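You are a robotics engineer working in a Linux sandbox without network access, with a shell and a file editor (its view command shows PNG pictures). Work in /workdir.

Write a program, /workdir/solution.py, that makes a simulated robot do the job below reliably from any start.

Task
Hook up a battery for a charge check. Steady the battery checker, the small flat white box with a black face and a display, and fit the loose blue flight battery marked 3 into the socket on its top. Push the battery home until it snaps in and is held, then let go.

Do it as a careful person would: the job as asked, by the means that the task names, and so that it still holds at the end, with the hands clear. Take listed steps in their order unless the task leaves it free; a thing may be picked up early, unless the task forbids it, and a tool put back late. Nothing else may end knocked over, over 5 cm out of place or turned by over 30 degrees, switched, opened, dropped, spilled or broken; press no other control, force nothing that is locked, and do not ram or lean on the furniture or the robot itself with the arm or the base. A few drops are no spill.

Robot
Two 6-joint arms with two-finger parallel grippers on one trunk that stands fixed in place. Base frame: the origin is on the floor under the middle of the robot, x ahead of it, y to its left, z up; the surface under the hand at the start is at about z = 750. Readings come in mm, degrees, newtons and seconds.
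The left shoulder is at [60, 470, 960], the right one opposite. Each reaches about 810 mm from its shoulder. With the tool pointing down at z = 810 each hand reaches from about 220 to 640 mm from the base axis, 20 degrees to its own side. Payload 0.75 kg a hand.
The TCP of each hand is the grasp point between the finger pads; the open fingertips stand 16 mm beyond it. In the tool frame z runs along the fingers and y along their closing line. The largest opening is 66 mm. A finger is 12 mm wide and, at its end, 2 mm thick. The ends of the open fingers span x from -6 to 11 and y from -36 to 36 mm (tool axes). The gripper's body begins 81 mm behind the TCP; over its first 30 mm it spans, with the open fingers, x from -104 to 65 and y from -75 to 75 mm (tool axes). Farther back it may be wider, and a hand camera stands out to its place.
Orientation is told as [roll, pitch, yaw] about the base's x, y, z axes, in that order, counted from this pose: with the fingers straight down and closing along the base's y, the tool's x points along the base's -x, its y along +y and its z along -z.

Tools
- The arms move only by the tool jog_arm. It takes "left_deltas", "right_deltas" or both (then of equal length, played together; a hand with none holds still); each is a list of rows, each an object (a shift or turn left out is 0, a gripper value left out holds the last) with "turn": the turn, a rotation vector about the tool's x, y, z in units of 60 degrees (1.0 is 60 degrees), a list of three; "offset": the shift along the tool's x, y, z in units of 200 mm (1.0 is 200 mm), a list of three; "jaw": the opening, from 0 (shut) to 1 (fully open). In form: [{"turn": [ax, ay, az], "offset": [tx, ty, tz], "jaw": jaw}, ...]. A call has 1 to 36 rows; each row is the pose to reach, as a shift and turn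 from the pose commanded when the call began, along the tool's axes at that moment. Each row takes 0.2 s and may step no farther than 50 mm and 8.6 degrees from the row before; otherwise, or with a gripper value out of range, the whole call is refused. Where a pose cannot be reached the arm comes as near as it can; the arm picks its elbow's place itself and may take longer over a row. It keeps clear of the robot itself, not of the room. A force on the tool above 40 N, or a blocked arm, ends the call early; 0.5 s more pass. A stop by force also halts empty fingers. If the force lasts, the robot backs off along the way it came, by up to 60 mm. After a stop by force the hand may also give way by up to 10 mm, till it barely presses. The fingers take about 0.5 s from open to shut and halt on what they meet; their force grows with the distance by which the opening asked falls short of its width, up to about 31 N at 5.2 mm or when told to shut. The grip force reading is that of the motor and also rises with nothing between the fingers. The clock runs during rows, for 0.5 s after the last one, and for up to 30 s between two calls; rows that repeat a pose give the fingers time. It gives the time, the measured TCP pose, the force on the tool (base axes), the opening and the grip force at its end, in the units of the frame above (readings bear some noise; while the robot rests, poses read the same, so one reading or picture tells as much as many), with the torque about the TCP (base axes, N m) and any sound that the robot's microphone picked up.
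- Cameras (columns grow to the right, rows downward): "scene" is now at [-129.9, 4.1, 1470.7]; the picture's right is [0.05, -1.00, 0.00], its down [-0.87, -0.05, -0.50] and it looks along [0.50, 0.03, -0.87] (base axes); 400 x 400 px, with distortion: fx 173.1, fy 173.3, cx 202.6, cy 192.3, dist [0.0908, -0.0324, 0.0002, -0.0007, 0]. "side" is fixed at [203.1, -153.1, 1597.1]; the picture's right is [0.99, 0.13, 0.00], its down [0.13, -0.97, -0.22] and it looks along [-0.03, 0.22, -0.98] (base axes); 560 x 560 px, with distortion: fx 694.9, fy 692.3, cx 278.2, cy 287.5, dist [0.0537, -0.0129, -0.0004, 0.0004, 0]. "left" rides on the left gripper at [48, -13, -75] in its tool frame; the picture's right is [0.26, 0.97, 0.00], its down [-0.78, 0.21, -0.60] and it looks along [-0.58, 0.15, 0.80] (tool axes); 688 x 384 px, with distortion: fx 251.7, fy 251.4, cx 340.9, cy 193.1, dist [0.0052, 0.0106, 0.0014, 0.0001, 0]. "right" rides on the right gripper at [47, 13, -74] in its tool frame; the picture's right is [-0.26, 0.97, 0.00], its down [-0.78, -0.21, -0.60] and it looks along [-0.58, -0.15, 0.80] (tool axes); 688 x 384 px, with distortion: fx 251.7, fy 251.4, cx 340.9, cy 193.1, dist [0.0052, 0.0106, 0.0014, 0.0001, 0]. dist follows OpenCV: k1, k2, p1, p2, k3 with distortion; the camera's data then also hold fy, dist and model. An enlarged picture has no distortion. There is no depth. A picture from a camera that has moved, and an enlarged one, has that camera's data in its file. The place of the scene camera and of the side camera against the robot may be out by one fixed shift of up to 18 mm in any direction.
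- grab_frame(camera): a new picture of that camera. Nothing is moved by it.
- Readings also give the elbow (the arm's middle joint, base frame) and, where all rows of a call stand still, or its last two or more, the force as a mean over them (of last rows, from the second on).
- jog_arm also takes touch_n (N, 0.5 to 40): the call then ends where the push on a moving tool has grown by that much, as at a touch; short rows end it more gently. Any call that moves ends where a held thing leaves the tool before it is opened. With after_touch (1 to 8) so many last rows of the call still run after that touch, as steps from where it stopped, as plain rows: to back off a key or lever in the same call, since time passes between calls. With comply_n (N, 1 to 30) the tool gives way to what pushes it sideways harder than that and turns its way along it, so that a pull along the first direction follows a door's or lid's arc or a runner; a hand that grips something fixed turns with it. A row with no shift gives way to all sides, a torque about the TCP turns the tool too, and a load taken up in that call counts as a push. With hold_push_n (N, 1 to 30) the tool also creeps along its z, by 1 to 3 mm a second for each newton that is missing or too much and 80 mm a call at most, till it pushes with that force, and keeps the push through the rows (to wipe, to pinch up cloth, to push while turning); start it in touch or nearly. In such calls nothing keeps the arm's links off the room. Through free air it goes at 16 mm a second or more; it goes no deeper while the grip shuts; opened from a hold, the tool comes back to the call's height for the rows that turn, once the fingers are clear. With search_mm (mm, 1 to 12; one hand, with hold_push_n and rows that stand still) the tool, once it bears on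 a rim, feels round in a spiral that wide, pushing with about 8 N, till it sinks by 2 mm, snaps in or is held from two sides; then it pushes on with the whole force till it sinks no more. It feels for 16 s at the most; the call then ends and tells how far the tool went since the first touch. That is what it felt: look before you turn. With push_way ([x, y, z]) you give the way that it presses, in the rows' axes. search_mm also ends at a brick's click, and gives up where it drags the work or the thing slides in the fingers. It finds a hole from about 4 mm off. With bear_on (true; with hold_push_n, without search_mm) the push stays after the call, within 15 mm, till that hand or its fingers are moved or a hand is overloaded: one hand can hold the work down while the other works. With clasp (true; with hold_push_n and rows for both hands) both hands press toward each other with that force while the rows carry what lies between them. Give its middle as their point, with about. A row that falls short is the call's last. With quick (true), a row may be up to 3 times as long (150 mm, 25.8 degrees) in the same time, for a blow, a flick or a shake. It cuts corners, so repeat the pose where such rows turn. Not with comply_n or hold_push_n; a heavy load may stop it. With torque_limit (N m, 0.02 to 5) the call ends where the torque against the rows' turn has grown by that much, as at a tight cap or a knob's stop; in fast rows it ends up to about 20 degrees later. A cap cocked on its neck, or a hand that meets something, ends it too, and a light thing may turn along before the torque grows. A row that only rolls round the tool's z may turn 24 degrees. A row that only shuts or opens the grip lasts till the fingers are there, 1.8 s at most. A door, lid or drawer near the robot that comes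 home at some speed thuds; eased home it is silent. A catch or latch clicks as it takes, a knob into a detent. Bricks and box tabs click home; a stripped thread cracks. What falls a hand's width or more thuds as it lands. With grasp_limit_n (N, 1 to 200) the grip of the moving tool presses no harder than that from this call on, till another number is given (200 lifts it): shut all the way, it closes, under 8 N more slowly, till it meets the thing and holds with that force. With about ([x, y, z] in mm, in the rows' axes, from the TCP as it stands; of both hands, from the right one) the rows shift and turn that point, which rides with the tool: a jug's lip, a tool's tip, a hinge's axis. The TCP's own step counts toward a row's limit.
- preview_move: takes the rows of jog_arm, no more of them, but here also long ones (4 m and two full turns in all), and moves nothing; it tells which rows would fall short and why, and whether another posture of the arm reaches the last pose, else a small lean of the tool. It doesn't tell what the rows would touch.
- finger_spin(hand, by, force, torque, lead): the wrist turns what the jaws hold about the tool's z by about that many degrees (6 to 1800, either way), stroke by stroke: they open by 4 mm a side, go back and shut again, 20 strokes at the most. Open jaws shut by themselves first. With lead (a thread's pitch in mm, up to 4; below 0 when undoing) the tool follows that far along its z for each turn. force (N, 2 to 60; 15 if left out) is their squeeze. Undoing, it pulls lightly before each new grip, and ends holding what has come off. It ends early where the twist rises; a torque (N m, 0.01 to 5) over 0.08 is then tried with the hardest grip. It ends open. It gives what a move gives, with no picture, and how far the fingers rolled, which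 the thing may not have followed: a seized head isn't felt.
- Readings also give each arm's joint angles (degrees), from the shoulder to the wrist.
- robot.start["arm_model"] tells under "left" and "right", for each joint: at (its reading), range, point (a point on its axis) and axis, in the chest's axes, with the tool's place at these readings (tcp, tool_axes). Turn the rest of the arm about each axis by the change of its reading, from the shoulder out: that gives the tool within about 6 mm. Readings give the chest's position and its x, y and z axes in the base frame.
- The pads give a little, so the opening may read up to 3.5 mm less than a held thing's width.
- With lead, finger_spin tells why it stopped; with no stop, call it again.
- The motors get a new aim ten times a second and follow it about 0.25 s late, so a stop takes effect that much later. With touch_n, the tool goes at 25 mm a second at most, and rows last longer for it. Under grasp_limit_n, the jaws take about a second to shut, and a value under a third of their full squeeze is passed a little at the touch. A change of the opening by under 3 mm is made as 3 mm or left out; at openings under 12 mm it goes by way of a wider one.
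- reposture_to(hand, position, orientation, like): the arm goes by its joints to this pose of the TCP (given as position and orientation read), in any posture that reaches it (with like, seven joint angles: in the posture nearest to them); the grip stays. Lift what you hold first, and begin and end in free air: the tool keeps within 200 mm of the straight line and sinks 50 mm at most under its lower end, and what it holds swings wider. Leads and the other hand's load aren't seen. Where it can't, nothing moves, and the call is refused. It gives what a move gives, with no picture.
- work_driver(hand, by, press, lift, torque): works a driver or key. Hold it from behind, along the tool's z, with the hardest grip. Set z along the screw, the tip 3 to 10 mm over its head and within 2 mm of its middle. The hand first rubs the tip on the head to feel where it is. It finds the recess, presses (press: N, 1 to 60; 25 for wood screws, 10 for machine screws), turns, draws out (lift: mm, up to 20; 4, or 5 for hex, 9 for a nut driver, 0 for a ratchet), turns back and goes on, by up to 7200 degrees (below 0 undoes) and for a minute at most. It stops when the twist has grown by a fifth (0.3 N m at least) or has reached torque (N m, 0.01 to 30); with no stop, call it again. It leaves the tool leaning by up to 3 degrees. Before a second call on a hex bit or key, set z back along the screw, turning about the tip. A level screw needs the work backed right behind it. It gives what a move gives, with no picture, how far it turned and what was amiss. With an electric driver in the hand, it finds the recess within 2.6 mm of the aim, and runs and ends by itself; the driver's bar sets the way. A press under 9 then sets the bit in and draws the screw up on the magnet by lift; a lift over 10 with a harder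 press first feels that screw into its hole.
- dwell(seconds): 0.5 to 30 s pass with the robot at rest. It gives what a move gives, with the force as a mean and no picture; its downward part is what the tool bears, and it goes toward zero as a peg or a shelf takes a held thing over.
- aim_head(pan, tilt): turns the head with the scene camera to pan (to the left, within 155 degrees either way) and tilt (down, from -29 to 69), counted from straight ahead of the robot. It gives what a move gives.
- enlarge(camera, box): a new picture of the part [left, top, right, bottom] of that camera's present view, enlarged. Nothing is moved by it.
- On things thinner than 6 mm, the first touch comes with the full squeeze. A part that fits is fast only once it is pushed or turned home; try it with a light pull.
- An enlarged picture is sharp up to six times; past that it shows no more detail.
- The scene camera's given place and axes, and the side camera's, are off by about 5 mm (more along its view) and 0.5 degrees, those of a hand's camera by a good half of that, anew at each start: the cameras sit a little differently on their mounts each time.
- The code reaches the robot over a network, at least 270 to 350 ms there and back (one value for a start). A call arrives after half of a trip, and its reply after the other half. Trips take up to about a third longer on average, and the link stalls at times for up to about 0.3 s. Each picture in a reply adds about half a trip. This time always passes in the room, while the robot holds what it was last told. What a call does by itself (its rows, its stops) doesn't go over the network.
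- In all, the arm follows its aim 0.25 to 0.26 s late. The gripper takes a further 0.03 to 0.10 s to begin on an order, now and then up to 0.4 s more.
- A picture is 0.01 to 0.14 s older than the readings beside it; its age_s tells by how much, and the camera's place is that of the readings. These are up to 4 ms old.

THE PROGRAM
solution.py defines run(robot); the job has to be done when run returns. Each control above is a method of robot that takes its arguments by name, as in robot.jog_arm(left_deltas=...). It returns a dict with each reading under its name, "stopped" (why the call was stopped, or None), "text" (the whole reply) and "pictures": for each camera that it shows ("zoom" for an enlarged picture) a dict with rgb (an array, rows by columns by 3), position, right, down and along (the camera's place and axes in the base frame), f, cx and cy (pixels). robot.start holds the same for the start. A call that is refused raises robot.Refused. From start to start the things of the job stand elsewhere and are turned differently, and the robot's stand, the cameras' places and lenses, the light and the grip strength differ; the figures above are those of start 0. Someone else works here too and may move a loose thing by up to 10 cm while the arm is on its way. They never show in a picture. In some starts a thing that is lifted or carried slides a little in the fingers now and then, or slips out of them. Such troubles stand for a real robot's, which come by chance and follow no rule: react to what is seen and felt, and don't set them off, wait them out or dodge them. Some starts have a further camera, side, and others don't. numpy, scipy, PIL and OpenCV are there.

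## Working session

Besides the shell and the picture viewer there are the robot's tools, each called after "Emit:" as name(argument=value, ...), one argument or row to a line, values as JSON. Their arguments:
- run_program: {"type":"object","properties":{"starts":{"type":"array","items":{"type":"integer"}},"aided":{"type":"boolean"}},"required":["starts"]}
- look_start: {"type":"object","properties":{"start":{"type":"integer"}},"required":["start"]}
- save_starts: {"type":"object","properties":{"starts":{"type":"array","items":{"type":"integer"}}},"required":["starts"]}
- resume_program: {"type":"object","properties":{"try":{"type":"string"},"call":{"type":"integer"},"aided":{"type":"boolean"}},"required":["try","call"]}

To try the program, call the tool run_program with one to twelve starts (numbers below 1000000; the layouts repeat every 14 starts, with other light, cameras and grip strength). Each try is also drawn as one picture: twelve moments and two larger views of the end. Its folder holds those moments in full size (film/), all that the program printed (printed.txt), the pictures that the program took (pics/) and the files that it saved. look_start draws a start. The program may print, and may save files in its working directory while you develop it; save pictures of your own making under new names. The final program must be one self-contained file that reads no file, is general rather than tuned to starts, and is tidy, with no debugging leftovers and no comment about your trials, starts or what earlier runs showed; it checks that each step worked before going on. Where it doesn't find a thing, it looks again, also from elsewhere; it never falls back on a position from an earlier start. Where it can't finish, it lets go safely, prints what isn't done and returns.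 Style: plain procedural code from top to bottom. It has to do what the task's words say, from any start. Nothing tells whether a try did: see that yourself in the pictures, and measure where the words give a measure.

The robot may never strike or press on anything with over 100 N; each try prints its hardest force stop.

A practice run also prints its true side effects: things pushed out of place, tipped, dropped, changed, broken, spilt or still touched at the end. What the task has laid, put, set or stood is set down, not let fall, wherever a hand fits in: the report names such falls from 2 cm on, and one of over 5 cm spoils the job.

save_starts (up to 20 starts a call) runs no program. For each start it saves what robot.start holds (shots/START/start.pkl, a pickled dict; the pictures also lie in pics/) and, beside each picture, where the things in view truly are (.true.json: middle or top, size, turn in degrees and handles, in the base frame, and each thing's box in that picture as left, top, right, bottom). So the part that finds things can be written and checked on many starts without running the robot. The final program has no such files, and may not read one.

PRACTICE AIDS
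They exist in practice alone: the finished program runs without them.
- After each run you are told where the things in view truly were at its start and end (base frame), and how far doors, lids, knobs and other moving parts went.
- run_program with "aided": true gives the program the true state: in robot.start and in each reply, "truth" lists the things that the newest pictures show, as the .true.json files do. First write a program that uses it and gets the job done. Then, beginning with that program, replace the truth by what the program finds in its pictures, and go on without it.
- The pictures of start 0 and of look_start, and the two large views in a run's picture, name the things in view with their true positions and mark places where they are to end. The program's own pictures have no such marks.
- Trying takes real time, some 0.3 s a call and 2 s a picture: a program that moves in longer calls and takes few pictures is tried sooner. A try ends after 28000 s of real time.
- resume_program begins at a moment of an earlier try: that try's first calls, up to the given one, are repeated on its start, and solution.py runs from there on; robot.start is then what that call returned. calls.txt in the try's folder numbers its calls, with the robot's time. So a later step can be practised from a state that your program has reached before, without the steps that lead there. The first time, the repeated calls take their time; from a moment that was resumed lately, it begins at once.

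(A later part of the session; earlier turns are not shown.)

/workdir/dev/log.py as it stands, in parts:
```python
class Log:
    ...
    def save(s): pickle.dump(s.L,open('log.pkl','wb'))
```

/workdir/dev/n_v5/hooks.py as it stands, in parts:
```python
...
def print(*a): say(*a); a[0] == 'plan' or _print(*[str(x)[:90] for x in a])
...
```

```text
truly, at the end (base frame, mm): battery checker middle [300.0, -71.0, 764.0], turned 161.0 degrees; white remote flight mode switch middle [490.0, 326.0, 787.0], slid to 4.0 (shut 0.0, open 8.0); white remote elevator stick middle [515.0, 280.0, 803.0], turned to 0.0 degrees (shut 0.0, open 22.0); white remote power button middle [508.0, 326.0, 786.0], slid to -0.0 (shut 0.0, open 1.0); remote control middle [488.0, 324.0, 768.0], turned -85.0 degrees; white remote aileron gimbal middle [515.0, 280.0, 786.0], turned to 0.0 degrees (shut -22.0, open 22.0); balsa sheet middle [540.0, -280.0, 753.0], turned -96.0 degrees; number 3 flight battery middle [274.0, -60.0, 775.0], turned 160.0 degrees; bench scale tare button middle [474.0, -105.0, 769.0], slid to -0.0 (shut 0.0, open 2.0); plywood doubler middle [475.0, -480.0, 751.0], turned -79.0 degrees; bench scale middle [560.0, -50.0, 759.0], turned -90.0 degrees; sanding block middle [620.0, -450.0, 765.0], turned -10.0 degrees; foam offcut middle [475.0, -584.0, 753.0], turned -70.0 degrees; spare wing panel middle [695.0, -280.0, 754.0], turned -90.0 degrees; starboard sport plane propeller middle [717.0, 228.0, 796.0], turned to -0.0 degrees (shut 0.0, open 360.0); sponge middle [600.0, -550.0, 766.0]
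truly, parts that move: white remote elevator stick turns from 0 (shut) to 22 (open) degrees: 0 at the start, 0 to 0 on the way, 0 at the end; bench scale tare button slides from 0 (shut) to 2 (open) mm: -0 at the start, -0 to -0 on the way, -0 at the end; white remote aileron gimbal turns from -22 (shut) to 22 (open) degrees: 0 at the start, 0 to 0 on the way, 0 at the end; white remote flight mode switch slides from 0 (shut) to 8 (open) mm: 4 at the start, 4 to 4 on the way, 4 at the end; white remote power button slides from 0 (shut) to 1 (open) mm: -0 at the start, -0 to -0 on the way, -0 at the end; starboard sport plane propeller turns from 0 (shut) to 360 (open) degrees: -0 at the start, -0 to -0 on the way, -0 at the end; port sport plane propeller turns from 0 (shut) to 360 (open) degrees: -0 at the start, -0 to -0 on the way, -0 at the end; thrust stand switch slides from 0 (shut) to 10 (open) mm: 0 at the start, 0 to 0 on the way, 0 at the end
The battery is home and held, and the display shows its charge.

start 209: the program ran to its end; ended at 160 s after 86 calls; force stops 0; side effects: none; picture: runs/042_start209/film.png
truly, at the start (base frame, mm): battery checker middle [272.0, -91.0, 764.0], turned 132.0 degrees; number 3 flight battery middle [350.0, 100.0, 754.0], turned -90.0 degrees; white remote elevator stick middle [565.0, 230.0, 803.0], turned to 0.0 degrees (shut 0.0, open 22.0); white remote aileron gimbal middle [565.0, 230.0, 786.0], turned to 0.0 degrees (shut -22.0, open 22.0); white remote flight mode switch middle [540.0, 276.0, 787.0], slid to 4.0 (shut 0.0, open 8.0); white remote power button middle [558.0, 276.0, 786.0], slid to -0.0 (shut 0.0, open 1.0); remote control middle [538.0, 274.0, 768.0], turned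 -85.0 degrees; white remote rudder gimbal middle [558.0, 320.0, 786.0], turned to 0.0 degrees (shut -22.0, open 22.0); bench scale tare button middle [524.0, -155.0, 769.0], slid to -0.0 (shut 0.0, open 2.0); bench scale middle [610.0, -100.0, 759.0], turned -90.0 degrees; starboard sport plane propeller middle [767.0, 178.0, 796.0], turned to -0.0 degrees (shut 0.0, open 360.0); balsa sheet middle [590.0, -330.0, 753.0], turned -96.0 degrees; port sport plane propeller middle [761.0, 50.0, 796.0], turned to -0.0 degrees (shut 0.0, open 360.0)
truly, at the end (base frame, mm): battery checker middle [273.0, -91.0, 764.0], turned 131.0 degrees; white remote flight mode switch middle [540.0, 276.0, 787.0], slid to 4.0 (shut 0.0, open 8.0); remote control middle [538.0, 274.0, 768.0], turned -85.0 degrees; white remote power button middle [558.0, 276.0, 786.0], slid to -0.0 (shut 0.0, open 1.0); number 3 flight battery middle [256.0, -69.0, 775.0], turned 132.0 degrees; white remote elevator stick middle [565.0, 230.0, 803.0], turned to 0.0 degrees (shut 0.0, open 22.0); white remote rudder gimbal middle [558.0, 320.0, 786.0], turned to 0.0 degrees (shut -22.0, open 22.0); bench scale tare button middle [524.0, -155.0, 769.0], slid to -0.0 (shut 0.0, open 2.0); white remote aileron gimbal middle [565.0, 230.0, 786.0], turned to 0.0 degrees (shut -22.0, open 22.0); balsa sheet middle [590.0, -330.0, 753.0], turned -96.0 degrees; plywood doubler middle [525.0, -530.0, 751.0], turned -79.0 degrees; bench scale middle [610.0, -100.0, 759.0], turned -90.0 degrees; foam offcut middle [525.0, -634.0, 753.0], turned -70.0 degrees; sanding block middle [670.0, -500.0, 765.0], turned -10.0 degrees; spare wing panel middle [745.0, -330.0, 754.0], turned -90.0 degrees
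truly, parts that move: white remote elevator stick turns from 0 (shut) to 22 (open) degrees: 0 at the start, 0 to 0 on the way, 0 at the end; white remote aileron gimbal turns from -22 (shut) to 22 (open) degrees: 0 at the start, 0 to 0 on the way, 0 at the end; white remote flight mode switch slides from 0 (shut) to 8 (open) mm: 4 at the start, 4 to 4 on the way, 4 at the end; white remote power button slides from 0 (shut) to 1 (open) mm: -0 at the start, -0 to -0 on the way, -0 at the end; white remote rudder gimbal turns from -22 (shut) to 22 (open) degrees: 0 at the start, 0 to 0 on the way, 0 at the end; bench scale tare button slides from 0 (shut) to 2 (open) mm: -0 at the start, -0 to -0 on the way, -0 at the end; starboard sport plane propeller turns from 0 (shut) to 360 (open) degrees: -0 at the start, -0 to -0 on the way, -0 at the end; port sport plane propeller turns from 0 (shut) to 360 (open) degrees: -0 at the start, -0 to -0 on the way, -0 at the end
The battery is home and held, and the display shows its charge.

start 210: the program ran to its end; ended at 362 s after 211 calls; force stops 0; side effects: none; picture: runs/042_start210/film.png
truly, at the start (base frame, mm): battery checker middle [250.0, -112.0, 764.0], turned 119.0 degrees; number 3 flight battery middle [300.0, 100.0, 754.0], turned -90.0 degrees; white remote right steering trim button middle [496.0, 229.0, 786.0], slid to -0.0 (shut 0.0, open 1.0); white remote elevator stick middle [515.0, 230.0, 803.0], turned to 0.0 degrees (shut 0.0, open 22.0); white remote aileron gimbal middle [515.0, 230.0, 786.0], turned to 0.0 degrees (shut -22.0, open 22.0); white remote flight mode switch middle [490.0, 275.0, 787.0], slid to 4.0 (shut 0.0, open 8.0); white remote power button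 middle [508.0, 276.0, 786.0], slid to -0.0 (shut 0.0, open 1.0); bench scale tare button middle [474.0, -155.0, 769.0], slid to -0.0 (shut 0.0, open 2.0); remote control middle [488.0, 274.0, 768.0], turned -85.0 degrees; bench scale middle [560.0, -100.0, 759.0], turned -90.0 degrees; balsa sheet middle [540.0, -330.0, 753.0], turned -96.0 degrees; port sport plane propeller middle [711.0, 50.0, 796.0], turned to -0.0 degrees (shut 0.0, open 360.0); starboard sport plane propeller middle [717.0, 178.0, 796.0], turned to -0.0 degrees (shut 0.0, open 360.0)
truly, at the end (base frame, mm): battery checker middle [254.0, -108.0, 764.0], turned 121.0 degrees; white remote flight mode switch middle [490.0, 275.0, 787.0], slid to 4.0 (shut 0.0, open 8.0); remote control middle [488.0, 274.0, 768.0], turned -85.0 degrees; white remote power button middle [508.0, 276.0, 786.0], slid to -0.0 (shut 0.0, open 1.0); white remote elevator stick middle [515.0, 230.0, 803.0], turned to 0.0 degrees (shut 0.0, open 22.0); white remote aileron gimbal middle [515.0, 230.0, 786.0], turned to 0.0 degrees (shut -22.0, open 22.0); bench scale tare button middle [474.0, -155.0, 769.0], slid to -0.0 (shut 0.0, open 2.0); number 3 flight battery middle [242.0, -83.0, 775.0], turned 121.0 degrees; balsa sheet middle [540.0, -330.0, 753.0], turned -96.0 degrees; bench scale middle [560.0, -100.0, 759.0], turned -90.0 degrees; plywood doubler middle [475.0, -530.0, 751.0], turned -79.0 degrees; spare wing panel middle [695.0, -330.0, 754.0], turned -90.0 degrees; sanding block middle [620.0, -500.0, 765.0], turned -10.0 degrees; foam offcut middle [474.0, -634.0, 753.0], turned -70.0 degrees; starboard sport plane propeller middle [717.0, 178.0, 796.0], turned to -0.0 degrees (shut 0.0, open 360.0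); port propeller middle [613.0, 566.0, 795.0], turned to 0.0 degrees (shut 0.0, open 360.0)
truly, parts that move: white remote right steering trim button slides from 0 (shut) to 1 (open) mm: -0 at the start, -0 to -0 on the way, -0 at the end; white remote elevator stick turns from 0 (shut) to 22 (open) degrees: 0 at the start, 0 to 0 on the way, 0 at the end; white remote aileron gimbal turns from -22 (shut) to 22 (open) degrees: 0 at the start, 0 to 0 on the way, 0 at the end; white remote flight mode switch slides from 0 (shut) to 8 (open) mm: 4 at the start, 4 to 4 on the way, 4 at the end; white remote power button slides from 0 (shut) to 1 (open) mm: -0 at the start, -0 to -0 on the way, -0 at the end; bench scale tare button slides from 0 (shut) to 2 (open) mm: -0 at the start, -0 to -0 on the way, -0 at the end; port sport plane propeller turns from 0 (shut) to 360 (open) degrees: -0 at the start, -0 to -0 on the way, -0 at the end; starboard sport plane propeller turns from 0 (shut) to 360 (open) degrees: -0 at the start, -0 to -0 on the way, -0 at the end
The battery is home and held, and the display shows its charge.

start 211: the program ran to its end; ended at 167 s after 86 calls; force stops 0; side effects: none; picture: runs/042_start211/film.png
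truly, at the start (base frame, mm): battery checker middle [314.0, 24.0, 764.0], turned 177.0 degrees; white remote throttle stick middle [452.0, 369.0, 802.0], turned to -0.0 degrees (shut 0.0, open 32.0); white remote rudder gimbal middle [458.0, 369.0, 786.0], turned to 0.0 degrees (shut -22.0, open 22.0); white remote left turning trim button middle [438.0, 371.0, 786.0], slid to -0.0 (shut 0.0, open 1.0); white remote right turning trim button middle [439.0, 358.0, 786.0], slid to -0.0 (shut 0.0, open 1.0); white remote light button middle [449.0, 349.0, 786.0], slid to -0.0 (shut 0.0, open 1.0); white remote rate button middle [462.0, 348.0, 786.0], slid to -0.0 (shut 0.0, open 1.0); bench scale tare button middle [424.0, -105.0, 769.0], slid to -0.0 (shut 0.0, open 2.0); white remote flight mode switch middle [440.0, 325.0, 787.0], slid to 4.0 (shut 0.0, open 8.0); white remote power button middle [458.0, 326.0, 786.0], slid to -0.0 (shut 0.0, open 1.0); white remote elevator stick middle [465.0, 280.0, 803.0], turned to 0.0 degrees (shut 0.0, open 22.0); white remote nose-down trim button middle [466.0, 306.0, 786.0], slid to -0.0 (shut 0.0, open 1.0); white remote nose-up trim button middle [453.0, 303.0, 786.0], slid to -0.0 (shut 0.0, open 1.0); white remote left steering trim button middle [445.0, 293.0, 786.0], slid to -0.0 (shut 0.0, open 1.0); remote control middle [438.0, 324.0, 768.0], turned -85.0 degrees; white remote right steering trim button middle [446.0, 279.0, 786.0], slid to -0.0 (shut 0.0, open 1.0)
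truly, at the end (base frame, mm): battery checker middle [315.0, 24.0, 764.0], turned 180.0 degrees; white remote elevator stick middle [465.0, 280.0, 803.0], turned to 0.0 degrees (shut 0.0, open 22.0); white remote left steering trim button middle [445.0, 293.0, 786.0], slid to -0.0 (shut 0.0, open 1.0); white remote right steering trim button middle [446.0, 279.0, 786.0], slid to -0.0 (shut 0.0, open 1.0); white remote flight mode switch middle [440.0, 325.0, 787.0], slid to 4.0 (shut 0.0, open 8.0); white remote nose-up trim button middle [453.0, 303.0, 786.0], slid to -0.0 (shut 0.0, open 1.0); white remote aileron gimbal middle [465.0, 280.0, 786.0], turned to 0.0 degrees (shut -22.0, open 22.0); white remote right turning trim button middle [439.0, 358.0, 786.0], slid to -0.0 (shut 0.0, open 1.0); white remote throttle stick middle [452.0, 369.0, 802.0], turned to -0.0 degrees (shut 0.0, open 32.0); white remote power button middle [458.0, 326.0, 786.0], slid to -0.0 (shut 0.0, open 1.0); white remote light button middle [449.0, 349.0, 786.0], slid to -0.0 (shut 0.0, open 1.0); white remote nose-down trim button middle [466.0, 306.0, 786.0], slid to -0.0 (shut 0.0, open 1.0); white remote left turning trim button middle [438.0, 371.0, 786.0], slid to -0.0 (shut 0.0, open 1.0); remote control middle [438.0, 324.0, 768.0], turned -85.0 degrees; white remote rate button middle [462.0, 348.0, 786.0], slid to -0.0 (shut 0.0, open 1.0); white remote rudder gimbal middle [458.0, 369.0, 786.0], turned to 0.0 degrees (shut -22.0, open 22.0)
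truly, parts that move: white remote throttle stick turns from 0 (shut) to 32 (open) degrees: -0 at the start, -0 to -0 on the way, -0 at the end; white remote rudder gimbal turns from -22 (shut) to 22 (open) degrees: 0 at the start, 0 to 0 on the way, 0 at the end; white remote left turning trim button slides from 0 (shut) to 1 (open) mm: -0 at the start, -0 to -0 on the way, -0 at the end; white remote right turning trim button slides from 0 (shut) to 1 (open) mm: -0 at the start, -0 to -0 on the way, -0 at the end; white remote light button slides from 0 (shut) to 1 (open) mm: -0 at the start, -0 to -0 on the way, -0 at the end; white remote rate button slides from 0 (shut) to 1 (open) mm: -0 at the start, -0 to -0 on the way, -0 at the end; bench scale tare button slides from 0 (shut) to 2 (open) mm: -0 at the start, -0 to -0 on the way, -0 at the end; white remote flight mode switch slides from 0 (shut) to 8 (open) mm: 4 at the start, 4 to 4 on the way, 4 at the end
The battery is home and held, and the display shows its charge.
```

```bash
cd /workdir; md5sum solution.py dev/final_v5.py; for s in 200 206 210 211; do echo "== $s"; cat runs/042_start$s/printed.txt | cut -c1-250 | tail -20; grep -n -i -E "snap|click|thud" runs/042_start$s/calls.txt | cut -c1-250 | head; ls runs/042_start$s | head -20; ls runs/042_start$s/pics | tail -4; done
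```

```text
7b71ef242258ff72655e319f0ec13e67  solution.py
7b71ef242258ff72655e319f0ec13e67  dev/final_v5.py
== 200
The battery is home and held, and the display shows its charge.
calls.txt
film
film.png
pics
printed.txt
solution.py
078_zoom.json
078_zoom.png
085_zoom.json
085_zoom.png
== 206
The battery is home and held, and the display shows its charge.
calls.txt
film
film.png
pics
printed.txt
solution.py
090_zoom.json
090_zoom.png
098_zoom.json
098_zoom.png
== 210
The battery is home and held, and the display shows its charge.
calls.txt
film
film.png
pics
printed.txt
solution.py
236_zoom.json
236_zoom.png
237_zoom.json
237_zoom.png
== 211
The battery is home and held, and the display shows its charge.
calls.txt
film
film.png
pics
printed.txt
solution.py
089_zoom.json
089_zoom.png
097_zoom.json
097_zoom.png
```

View /workdir/runs/042_start200/film.png

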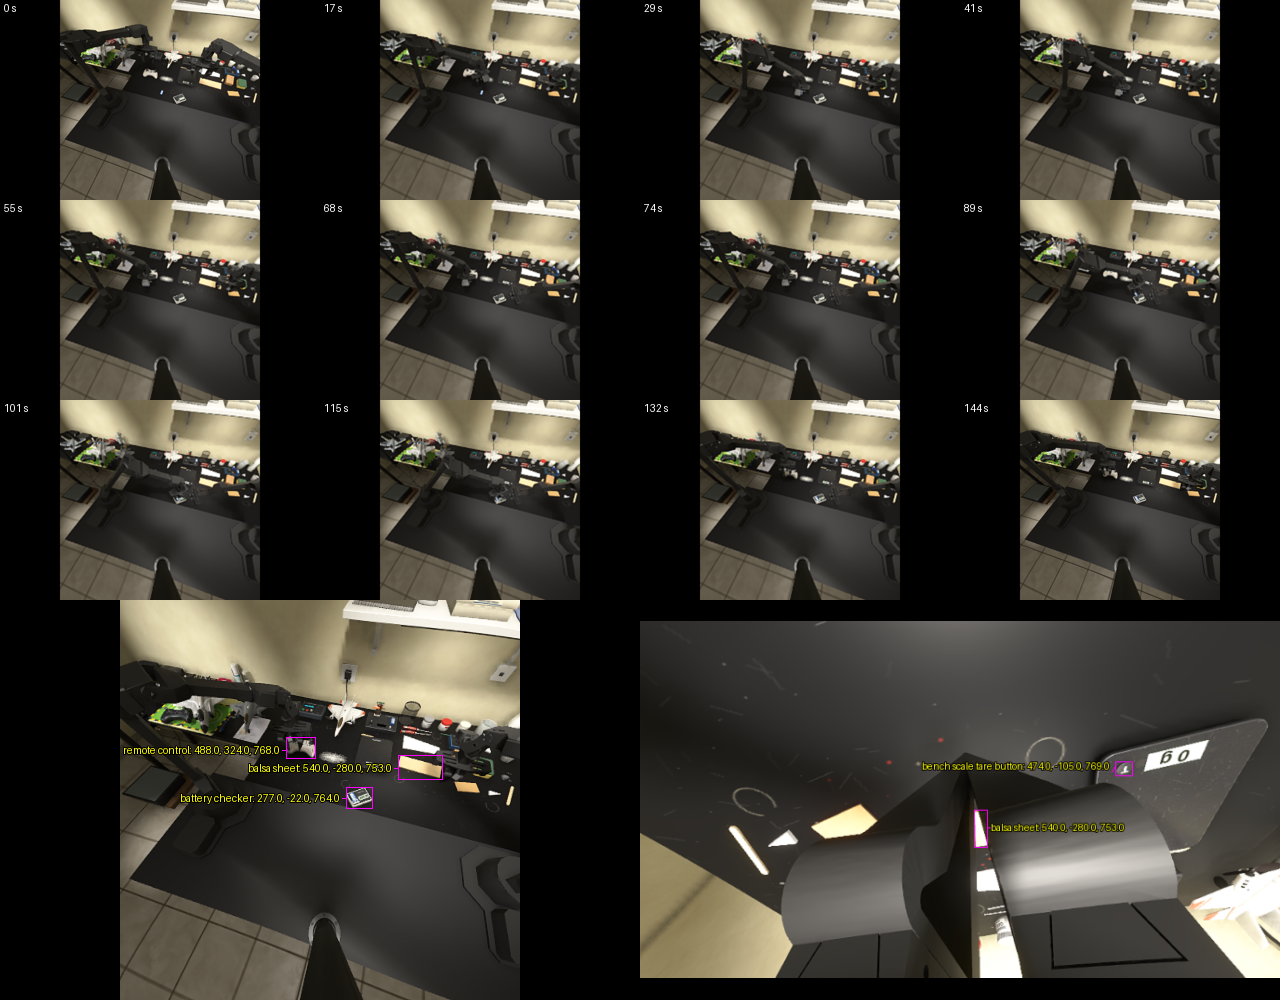

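View /workdir/runs/042_start206/film.png

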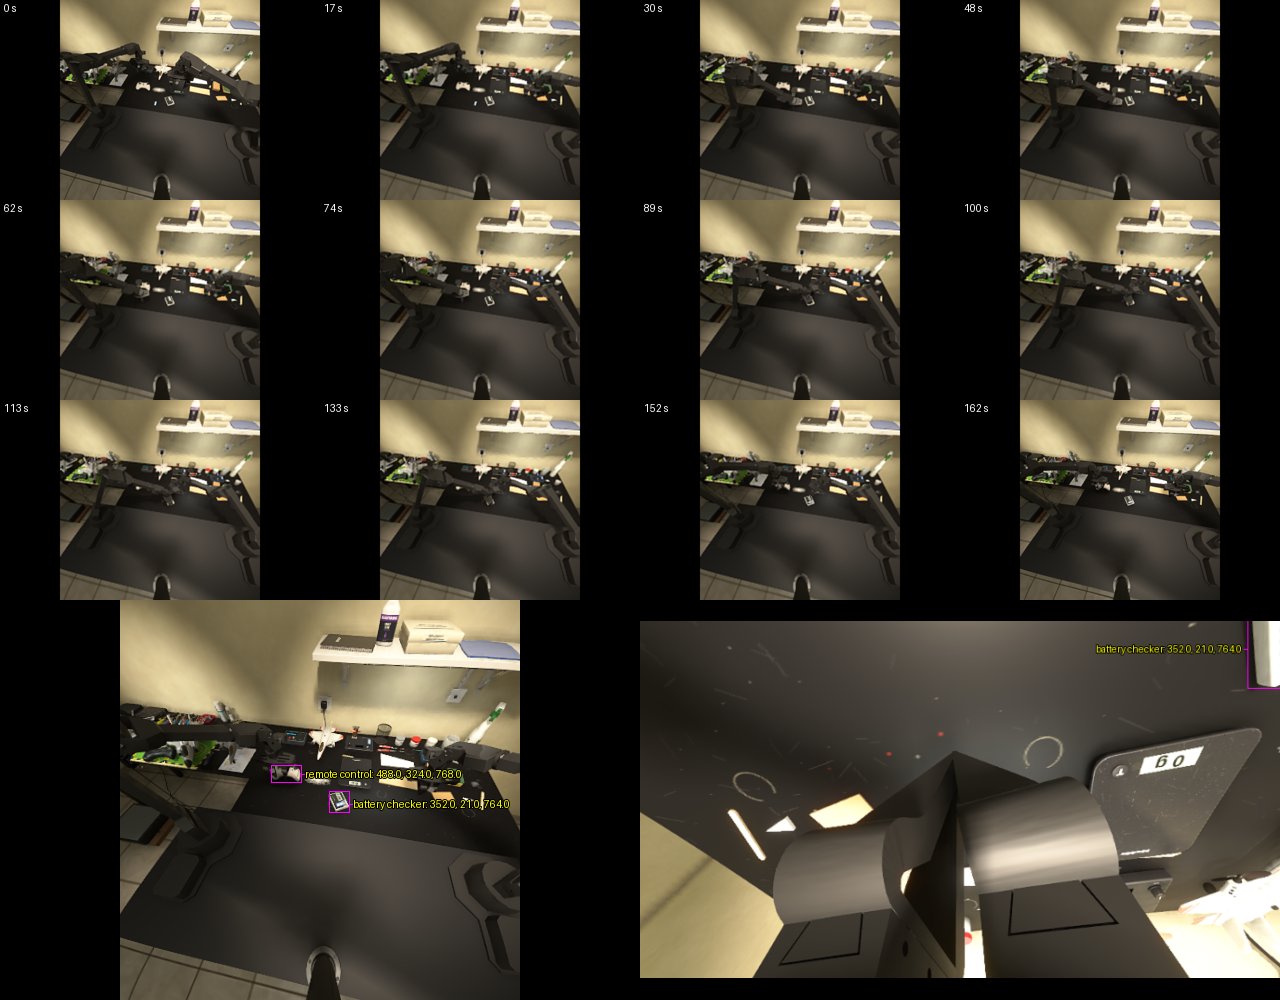

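View /workdir/runs/042_start211/film.png

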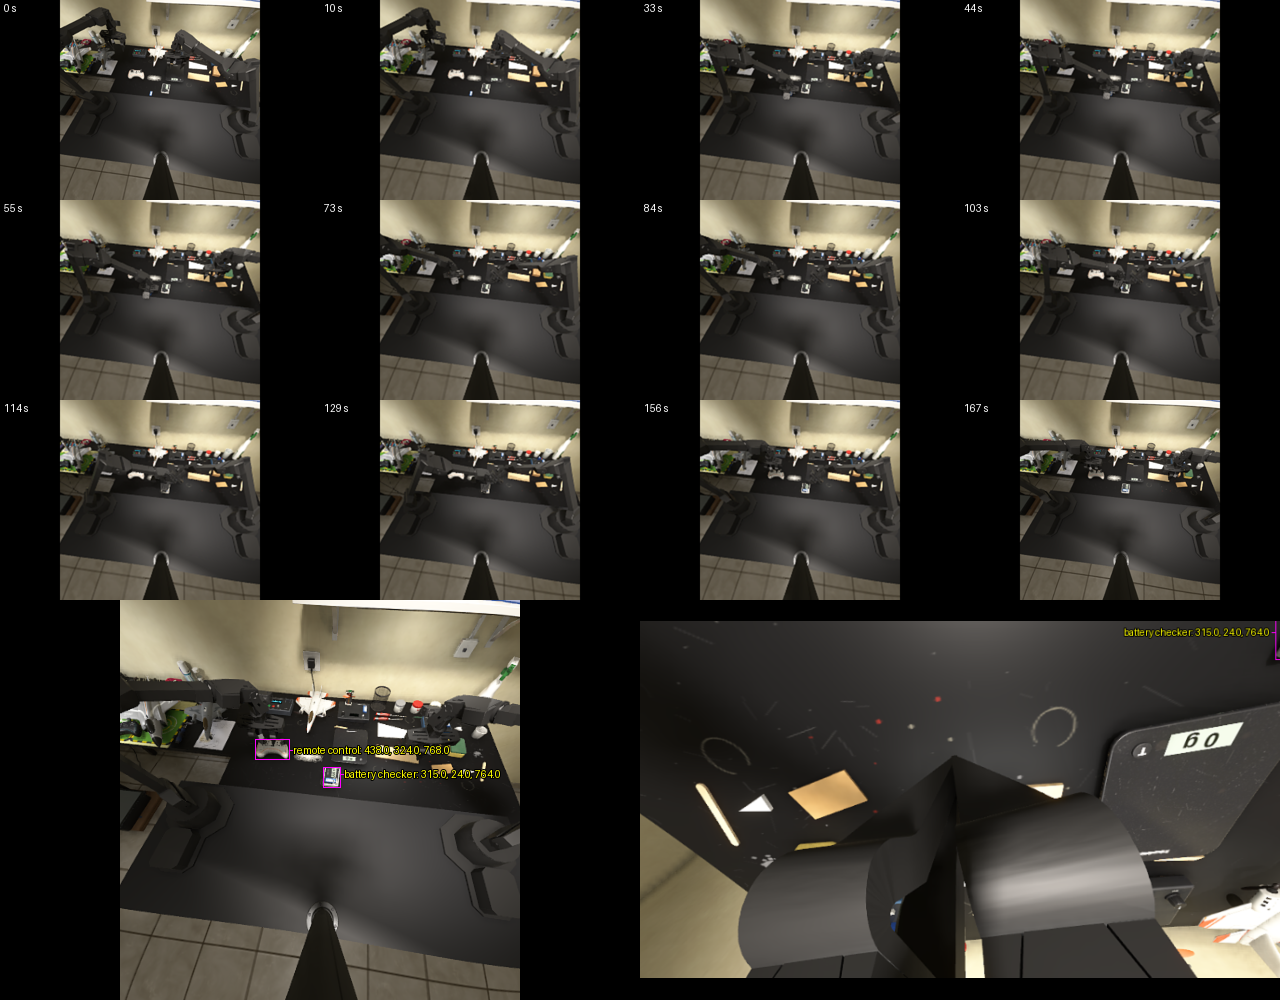

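View /workdir/runs/042_start210/film.png

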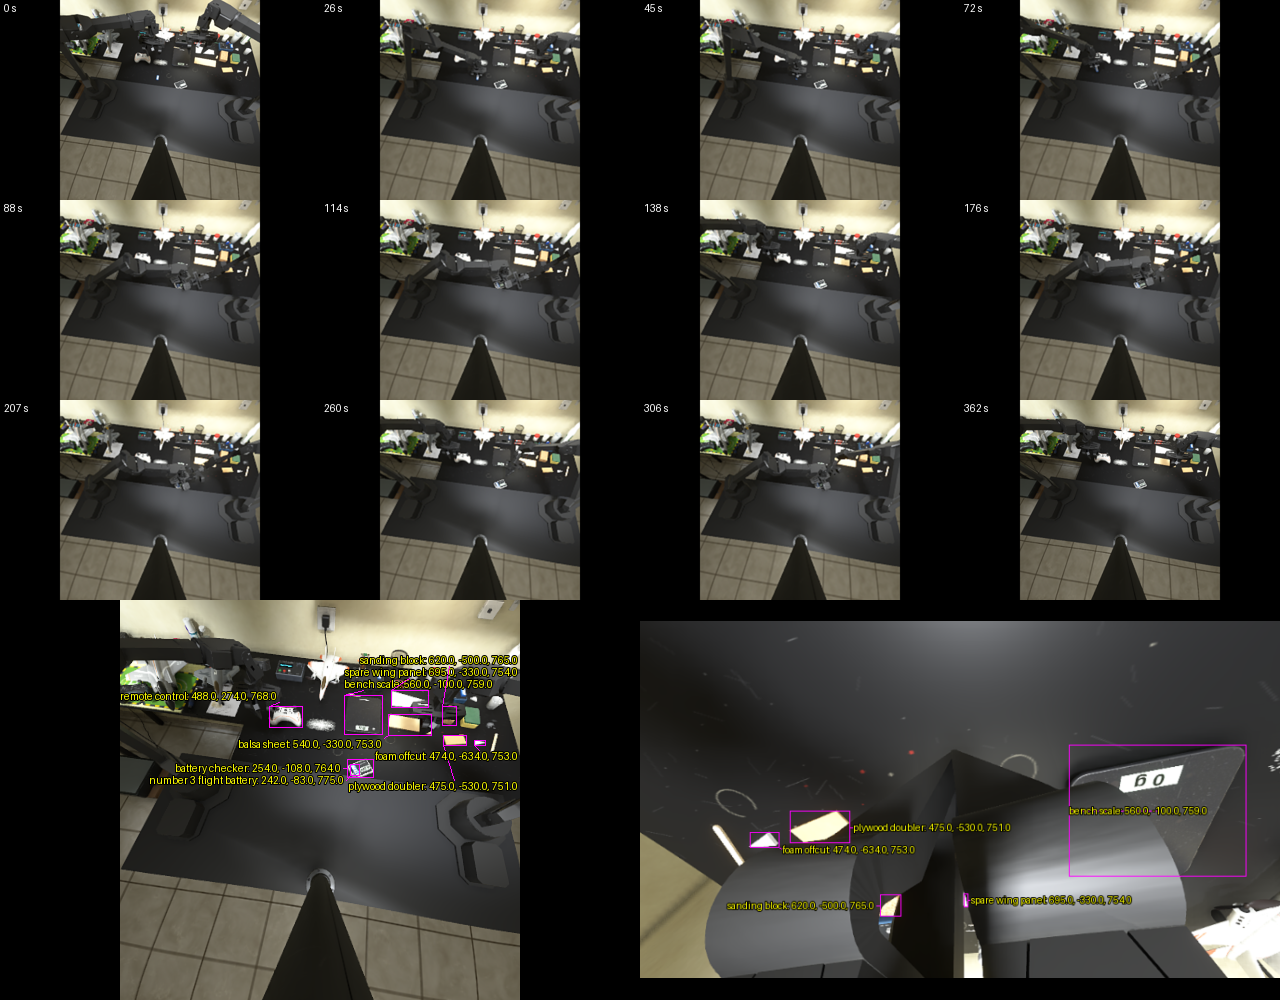

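```bash
cd /workdir; head -c 1500 runs/042_start210/calls.txt; echo; wc runs/042_start210/calls.txt
```

```text
1 0.2 s enlarge
2 2.0 s enlarge
3 4.9 s enlarge
4 7.5 s enlarge
5 11.5 s jog_arm
6 14.5 s jog_arm
7 14.8 s enlarge
8 17.7 s jog_arm
9 18.1 s enlarge
10 20.5 s jog_arm
11 22.8 s jog_arm
12 23.1 s enlarge
13 23.6 s enlarge
14 25.9 s jog_arm
15 27.1 s jog_arm
16 28.4 s jog_arm
17 29.6 s jog_arm
18 30.9 s jog_arm
19 32.1 s jog_arm
20 32.3 s enlarge
21 34.2 s jog_arm
22 36.2 s jog_arm
23 36.6 s enlarge
24 38.8 s jog_arm
25 39.1 s enlarge
26 40.7 s jog_arm
27 42.5 s jog_arm
28 44.8 s jog_arm
29 46.8 s jog_arm
30 49.6 s jog_arm
31 52.7 s jog_arm
32 53.0 s enlarge
33 57.1 s jog_arm
34 57.4 s enlarge
35 60.6 s jog_arm
36 61.0 s enlarge
37 63.4 s jog_arm
38 63.7 s enlarge
39 66.0 s jog_arm
40 67.2 s jog_arm
41 68.4 s jog_arm
42 69.6 s jog_arm
43 70.8 s jog_arm
44 72.0 s jog_arm
45 73.2 s jog_arm
46 74.5 s jog_arm
47 75.7 s jog_arm
48 76.9 s jog_arm
49 77.2 s enlarge
50 83.1 s jog_arm
51 84.9 s jog_arm
52 85.2 s enlarge
53 88.5 s jog_arm
54 90.5 s jog_arm
55 90.8 s enlarge
56 93.3 s jog_arm
57 95.4 s jog_arm
58 95.7 s enlarge
59 98.0 s jog_arm
60 100.0 s jog_arm
61 100.4 s enlarge
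62 101.0 s enlarge
63 102.7 s jog_arm
64 105.4 s jog_arm
65 108.0 s jog_arm
66 110.1 s jog_arm
67 112.5 s jog_arm
68 112.8 s enlarge
69 113.4 s enlarge
70 114.0 s enlarge
71 115.9 s jog_arm
72 118.5 s jog_arm
73 120.5 s jog_arm
74 126.2 s jog_arm
75 127.3 s jog_arm
76 128.9 s jog_arm
77 131.1 s jog_arm
78 133.7 s jog_arm
79 137.9 s jog_arm
80 138.3 s enlarge
81 140.1 s enlarge
82 141.6 s enlarge
83 148.3 s jog
 211  844 4049 runs/042_start210/calls.txt
```

```bash
cd /workdir; python3 - <<'E'
from PIL import Image, ImageDraw
import glob
ims=[]
for s in (200,206,211):
    fs=sorted(glob.glob(f'runs/042_start{s}/pics/*.png'))
    ims.append((s,fs[-1]))
fs=sorted(glob.glob('runs/042_start210/pics/*.png'))
print([f.split('/')[-1] for f in fs])
W=Image.new('RGB',(1500,500))
for i,(s,f) in enumerate(ims):
    im=Image.open(f).convert('RGB'); im.thumbnail((500,500)); W.paste(im,(500*i,0)); ImageDraw.Draw(W).text((500*i+5,5),f'{s} {f.split("/")[-1]}',fill=(255,255,0))
W.save('dev/end3.png')
E
sed -n 83,211p runs/042_start210/calls.txt | awk '{printf "%s:%s%s ", $1,$2,substr($4,1,1)}'; echo; grep -n "^def " solution.py | awk '{printf "%s %s; ", $1,$2}'
```

```text
['000_left.png', '000_right.png', '000_scene.png', '000_side.png', '001_zoom.png', '002_zoom.png', '003_zoom.png', '004_zoom.png', '009_zoom.png', '011_zoom.png', '015_zoom.png', '016_zoom.png', '025_zoom.png', '028_zoom.png', '031_zoom.png', '040_zoom.png', '042_zoom.png', '045_zoom.png', '047_zoom.png', '060_zoom.png', '065_zoom.png', '069_zoom.png', '073_zoom.png', '076_zoom.png', '077_zoom.png', '085_zoom.png', '086_zoom.png', '087_zoom.png', '101_zoom.png', '102_zoom.png', '103_zoom.png', '106_zoom.png', '108_zoom.png', '112_zoom.png', '121_zoom.png', '125_zoom.png', '128_zoom.png', '132_zoom.png', '133_zoom.png',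 '143_zoom.png', '147_zoom.png', '151_zoom.png', '154_zoom.png', '155_zoom.png', '162_zoom.png', '163_zoom.png', '164_zoom.png', '176_zoom.png', '177_zoom.png', '178_zoom.png', '181_zoom.png', '183_zoom.png', '185_zoom.png', '194_zoom.png', '197_zoom.png', '199_zoom.png', '203_zoom.png', '204_zoom.png', '215_zoom.png', '219_zoom.png', '221_zoom.png', '224_zoom.png', '228_zoom.png', '229_zoom.png', '235_zoom.png', '236_zoom.png', '237_zoom.png']
83:148.3j 84:148.6e 85:152.3j 86:152.6e 87:156.0j 88:158.0j 89:158.3e 90:160.5j 91:161.9j 92:163.2j 93:164.3j 94:165.5j 95:166.7j 96:167.9j 97:168.3e 98:175.1j 99:176.1j 100:176.4e 101:179.2j 102:181.2j 103:181.6e 104:183.9j 105:186.0j 106:186.3e 107:186.8e 108:189.6j 109:190.8j 110:192.1j 111:193.4j 112:194.6j 113:195.8j 114:197.1j 115:198.3j 116:198.6e 117:200.4j 118:202.7j 119:204.7j 120:204.9e 121:206.7j 122:208.5j 123:208.8e 124:211.1j 125:213.1j 126:213.4e 127:213.9e 128:215.4j 129:217.8j 130:220.4j 131:222.4j 132:224.8j 133:225.2e 134:225.8e 135:226.4e 136:228.4j 137:230.9j 138:232.9j 139:238.5j 140:239.5j 141:241.1j 142:243.4j 143:246.2j 144:251.5j 145:251.8e 146:253.5e 147:255.0e 148:260.4j 149:260.8e 150:264.5j 151:264.9e 152:267.3j 153:267.6e 154:269.9j 155:271.1j 156:272.4j 157:273.6j 158:274.9j 159:276.2j 160:277.4j 161:277.7e 162:283.7j 163:284.7j 164:285.0e 165:287.8j 166:288.1e 167:290.6j 168:292.6j 169:292.9e 170:293.3e 171:296.2j 172:297.4j 173:298.6j 174:299.8j 175:301.1j 176:302.3j 177:303.5j 178:304.8j 179:306.0j 180:306.3e 181:308.2j 182:310.5j 183:312.5j 184:312.8e 185:315.0j 186:315.4e 187:317.4j 188:319.2j 189:319.5e 190:321.8j 191:323.8j 192:324.3e 193:324.8e 194:326.4j 195:328.2j 196:330.8j 197:332.9j 198:335.1j 199:335.4e 200:336.0e 201:336.6e 202:338.5j 203:340.9j 204:343.0j 205:348.6j 206:349.6j 207:351.2j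 208:353.5j 209:355.5j 210:358.1j 211:362.0j 
61:def frame(rotation=None,; 69:def turned(x=0.0,; 73:def inverse(pose):; 77:def carried(pose,; 81:def raised(pose,; 85:def rotvec(rotation):; 89:def heading(pose):; 93:def gap(a,; 97:def between(a,; 102:def levelled(pose,; 108:def corners(pose,; 112:def in_socket(y=0.0,; 118:def camera_pose(pic):; 123:def project(pic,; 130:def layers(pic):; 135:def sample(image,; 140:def behind(eye,; 149:def outline(model,; 181:def guesses(pic,; 218:def edge_offsets(pic,; 251:def refine(pic,; 280:def locate(pic,; 303:def blueness(pic,; 310:def colour_match(pic,; 318:def label_fits(pic,; 324:def display_lit(pic,; 341:def arm_from(start,; 348:def joints_for(arm,; 362:def poses_for(arm,; 376:def joint_slack(arm,; 382:def in_reach(arm,; 386:def balls_of(arm,; 402:def room_around(balls,; 412:def room_beside(checker,; 419:def room_between(these,; 432:def fingertips_at(axes,; 437:def grip_pose(grip):; 443:def gape(grip):; 447:def steady_poses():; 459:def room_at(rig,; 471:def grasps_at(rig,; 480:def on_bench(battery):; 484:def open_bench(checker,; 491:def sliding_plan(rig,; 505:def fitting_plans(rig,; 533:def resting_place(rig,; 549:def tool_pose(reply,; 553:def set_up(robot):; 586:def where(rig,; 590:def opening(rig,; 594:def push(rig,; 598:def other(hand):; 602:def move(rig,; 624:def set_jaw(rig,; 628:def rests(rig,; 633:def settle(rig,; 654:def swing(arm,; 663:def room_along(rig,; 671:def roomiest(rig,; 677:def led(arm,; 684:def travel(rig,; 709:def touch_down(rig,; 727:def relax(rig,; 732:def bear_down(rig,; 739:def lift(rig,; 747:def holds(rig,; 751:def park(rig,; 774:def lens_of(rig,; 782:def close_up(rig,; 796:def around(model,; 800:def fingers(tool,; 808:def hand_look(rig,; 819:def look_at_touch(rig,; 831:def socket_look(rig,; 846:def far_look(rig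,; 864:def misses(rig,; 869:def along_sight(eye,; 875:def survey(rig,; 898:def find(rig,; 921:def shifted(rig,; 926:def off_seat(checker,; 930:def find_battery(rig,; 940:def approach(rig,; 950:def straddle(rig,; 961:def grasp(rig,; 986:def pick_up(rig,; 992:def battery_in_hand(rig):; 997:def raise_to_carry(rig):; 1002:def note_grip(rig,; 1011:def sits_well(rig):; 1019:def let_go(rig):; 1027:def set_down(rig,; 1038:def turn_over(rig,; 1054:def press_on(rig,; 1064:def hemmed_in(checker,; 1068:def slide_clear(rig,; 1077:def steady(rig,; 1089:def bring_over(rig,; 1103:def lay(rig,; 1125:def shows_charge(rig,; 1129:def push_home(rig,; 1146:def draw_back(rig):; 1164:def carry_on(rig):; 1211:def run(robot):; 
```

View /workdir/dev/end3.png

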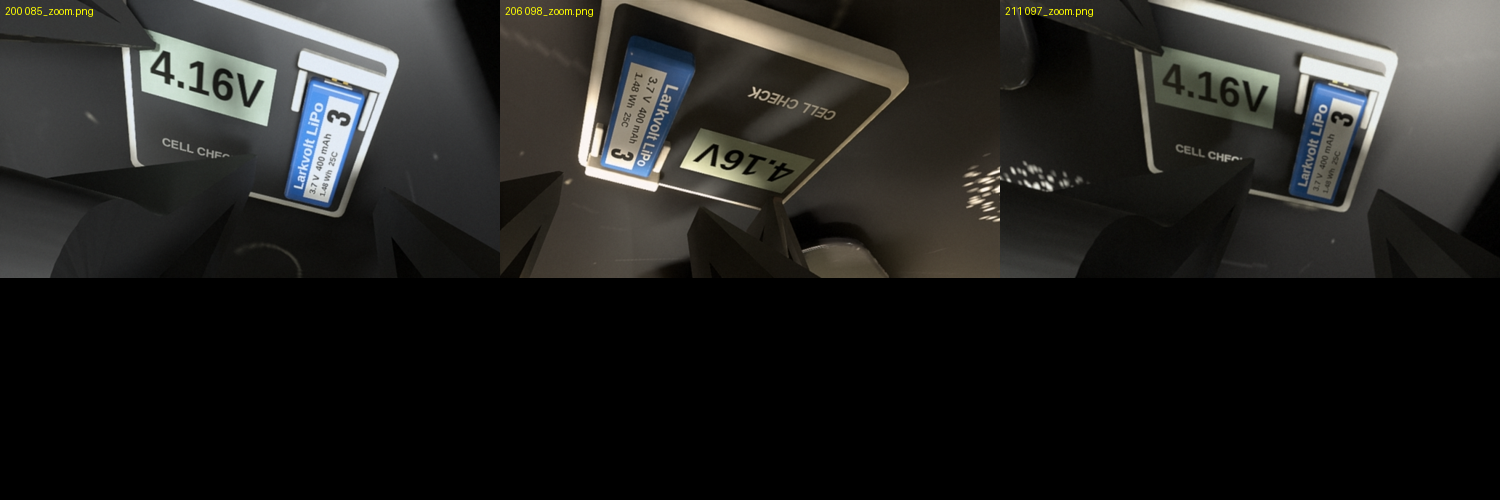

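```bash
cd /workdir; python3 - <<'E'
from PIL import Image, ImageDraw
names=[76,77,85,86,87,101,102,103,132,133,154,155,162,163,164,176,177,178,203,204,228,229,235,236,237]
W=Image.new('RGB',(1600,1250))
for i,n in enumerate(names):
    im=Image.open(f'runs/042_start210/pics/{n:03d}_zoom.png').convert('RGB'); im.thumbnail((320,250)); x,y=320*(i%5),250*(i//5); W.paste(im,(x,y)); ImageDraw.Draw(W).text((x+5,y+5),str(n),fill=(255,255,0))
W.save('dev/m210.png')
E
sed -n 1050,1228p solution.py
```

```text
                release = (turn, 40)
    set_down(rig, (hand, release), (hand, (turn, lean)))


def press_on(rig, hand, model, place, pose):
    """Brings a hand's shut fingertips down on a thing in this pose; gives the thing as the hand last saw it."""
    seen = approach(rig, hand, model, place, pose, 0)
    for height in (30, 16):
        settle(rig, hand, raised(seen @ pose, height), 1.5, 2)
        seen = hand_look(rig, hand, model, seen, 5)
    touch_down(rig, hand, seen @ pose, 4)
    return seen


def hemmed_in(checker, battery):
    return on_bench(battery) and open_bench(checker, corners(battery, *BATTERY["box"])).min() < 25


def slide_clear(rig, checker, model, battery):
    """Slides the battery under the fingertips away from what keeps the fingers from getting round it."""
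    rig["failed"], rig["fumbled"] = [], False
    hand, pose, shift = sliding_plan(rig, checker, model, battery)
    park(rig, other(hand))
    press_on(rig, hand, model, battery, pose)
    move(rig, hand, [shift @ rig[hand]["aim"]], pace=4.0)


def steady(rig, hand, checker, pose):
    """Presses a hand's shut fingertips on the checker's face and leaves them there; gives their pose on it."""
    rig["tried"].append((hand, pose))
    seen = look_at_touch(rig, hand, CHECKER, press_on(rig, hand, CHECKER, checker, pose), pose)
    rig[hand]["offset"] = seen[:3, 3] - checker[:3, 3]
    steadying = inverse(seen) @ where(rig, hand)
    x, y, _ = carried(steadying, TIP)
    if not (-46 < x < 12 and abs(y) < 34):
        raise Setback("the fingertips have missed the checker's face")
    return steadying


def bring_over(rig, checker, steadying):
    """Carries the battery to where the socket is in view and the other hand clear; gives the checker as seen there."""
    hand = rig["grasp"][0]
    rig["uses"] += 1
    seen = shifted(rig, hand, checker)
    over = seen @ in_socket(-10, CARRY_HEIGHT - FACE_Z) @ inverse(rig["held"])
    goals = [over] + [frame(None, turned(z=heading(over) + way) @ (-25, 0, 0)) @ over for way in (0, -45, 45, -90, 90)]
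    travel(rig, hand, roomiest(rig, hand, goals, 45))
    seen, battery, _ = socket_look(rig, hand, seen, battery_in_hand(rig), steadying, 25, 3.0)
    note_grip(rig, battery)
    rig[hand]["offset"] = seen[:3, 3] - checker[:3, 3]
    return seen


def lay(rig, checker, steadying, stages):
    """Steers the battery through stages (y, z, slack) down between the rails, with its connector at the end wall."""
    hand = rig["grasp"][0]
    for y, z, slack in stages:
        for attempt in range(5):
            if attempt and rests(rig, hand):
                relax(rig, hand)
                lift(rig, hand, 6)
            settle(rig, hand, checker @ in_socket(y, z) @ inverse(rig["held"]), slack / 2, 2)
            checker, battery, lit = socket_look(rig, hand, checker, battery_in_hand(rig), steadying)
            if lit or rig["heard"] == "snap":
                return checker
            note_grip(rig, battery)
            miss = inverse(checker @ in_socket(y, z)) @ battery
            straight = abs(heading(miss)) < 3 and gap(miss, np.eye(4))[1] < 5
            if straight and np.hypot(*miss[:2, 3]) < slack + 0.25 * attempt and miss[2, 3] < 4:
                break
        else:
            raise Setback("the battery does not line up with the socket")
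    return checker


def shows_charge(rig, camera, checker):
    return display_lit(close_up(rig, camera, around(CHECKER, checker, 0), 3), checker)


def push_home(rig, checker, steadying):
    """Presses the battery down, harder and harder until it snaps in, and lets go; true where a hand sees it held."""
    hand, hold = rig["grasp"][0], other(rig["grasp"][0])
    checker, battery, lit = socket_look(rig, hand, checker, battery_in_hand(rig), steadying)
    start = where(rig, hand)
    for _ in range(9):
        if lit or rig["heard"] == "snap" or off_seat(checker, battery)[0] > 7 or push(rig, hand) > 24:
            break
        bear_down(rig, hand, start)
        checker, battery, lit = socket_look(rig, hand, checker, battery_in_hand(rig), steadying)
    let_go(rig)
    checker, battery, lit = socket_look(rig, hand, checker, battery, steadying, 8, 3.0)
    rig["laid"] = np.all(np.less(off_seat(checker, battery), (6, 15)))
    lit = lit or shows_charge(rig, hold, hand_look(rig, hold, CHECKER, where(rig, hold) @ inverse(steadying), 5))
    return lit and off_seat(checker, battery)[0] < 3.5


def draw_back(rig):
    """Takes the hands off the work, the fitting hand first, and out to their sides."""
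    if rig["grasp"] and opening(rig, rig["grasp"][0]) < 5:
        rig["grasp"] = None
    for hand in (rig["fit"], other(rig["fit"])):
        for _ in range(2):
            try:
                relax(rig, hand)
                if holds(rig, hand):
                    raise_to_carry(rig)
                else:
                    lift(rig, hand, max(TABLE_Z + 75 + rig[hand]["offset"][2] - carried(where(rig, hand), TIP)[2], 0))
                park(rig, hand)
                break
            except (Setback, rig["robot"].Refused) as setback:
                print("While drawing back:", setback)


def carry_on(rig):
    """Takes the job on from its present state; true once the battery is seen to be home."""
    checker = rig["checker"] = find(rig, CHECKER)[0]
    if rig["tried"] and not rig["grasp"] and shows_charge(rig, "scene", checker):
        return True
    plans = fitting_plans(rig, checker)
    if not plans:
        raise Setback("the hands cannot both work at the checker")
    if rig["grasp"] and (rig["uses"] >= 2 or not sits_well(rig)):
        set_down(rig, rig["grasp"])
    battery, model = (None, BATTERY) if rig["grasp"] else find_battery(rig, checker)
    grips = SIDE_GRIPS + END_GRIPS if model is BATTERY else END_GRIPS
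    grasps = [rig["grasp"]] if rig["grasp"] else grasps_at(rig, battery, grips, checker)
    if not grasps or (rig["fumbled"] and not rig["grasp"] and hemmed_in(checker, battery)):
        slide_clear(rig, checker, model, battery)
        return False
    if model is not BATTERY:
        turn_over(rig, model, battery, grasps)
        return False
    plan = max(plans, key=lambda plan: plan["merit"] + 15 * ((plan["fit"], plan["grip"]) in grasps))
    fit, grip = plan["fit"], plan["grip"]

    if (fit, grip) not in grasps:
        if rig["grasp"]:
            set_down(rig, rig["grasp"], (fit, grip))
        else:
            pick_up(rig, *min(grasps, key=lambda way: abs(way[1][1]) + 20 * (way[0] != fit)), BATTERY, battery)
        return False

    rig["fit"] = fit
    lies_in_socket = battery is not None and np.all(np.less(off_seat(checker, battery), (5, 15)))
    if battery is not None and not lies_in_socket:
        pick_up(rig, fit, grip, BATTERY, battery)
    park(rig, fit)
    if rig["grasp"] and not sits_well(rig):
        return False
    steadying = steady(rig, other(fit), checker, plan["steady"])
    stages = [(-6, 15, 3.5), (-3.5, 7, 1.8), (SEAT_Y - 0.3, 2, 1.4)]
    if lies_in_socket:
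        grasp(rig, fit, grip, BATTERY, battery)
        seen = socket_look(rig, fit, shifted(rig, fit, checker), battery_in_hand(rig), steadying, 10, 3.0)[0]
        stages = stages[-1:]
    else:
        seen = bring_over(rig, checker, steadying)
    return push_home(rig, lay(rig, seen, steadying, stages), steadying)


def run(robot):
    rig = set_up(robot)
    trouble = "it does not snap in"
    for _ in range(22):
        done, rig["heard"] = False, None
        try:
            done = carry_on(rig)
        except (Setback, robot.Refused) as setback:
            trouble = str(setback)
            print("Setback:", trouble)
        draw_back(rig)
        if done and rig["heard"] != "pop":
            print("The battery is home and held, and the display shows its charge.")
            return
    with suppress(Setback, robot.Refused):
        if rig["grasp"]:
            set_down(rig, rig["grasp"])
    print(f"Not done: the battery is not fitted ({trouble}).")
```

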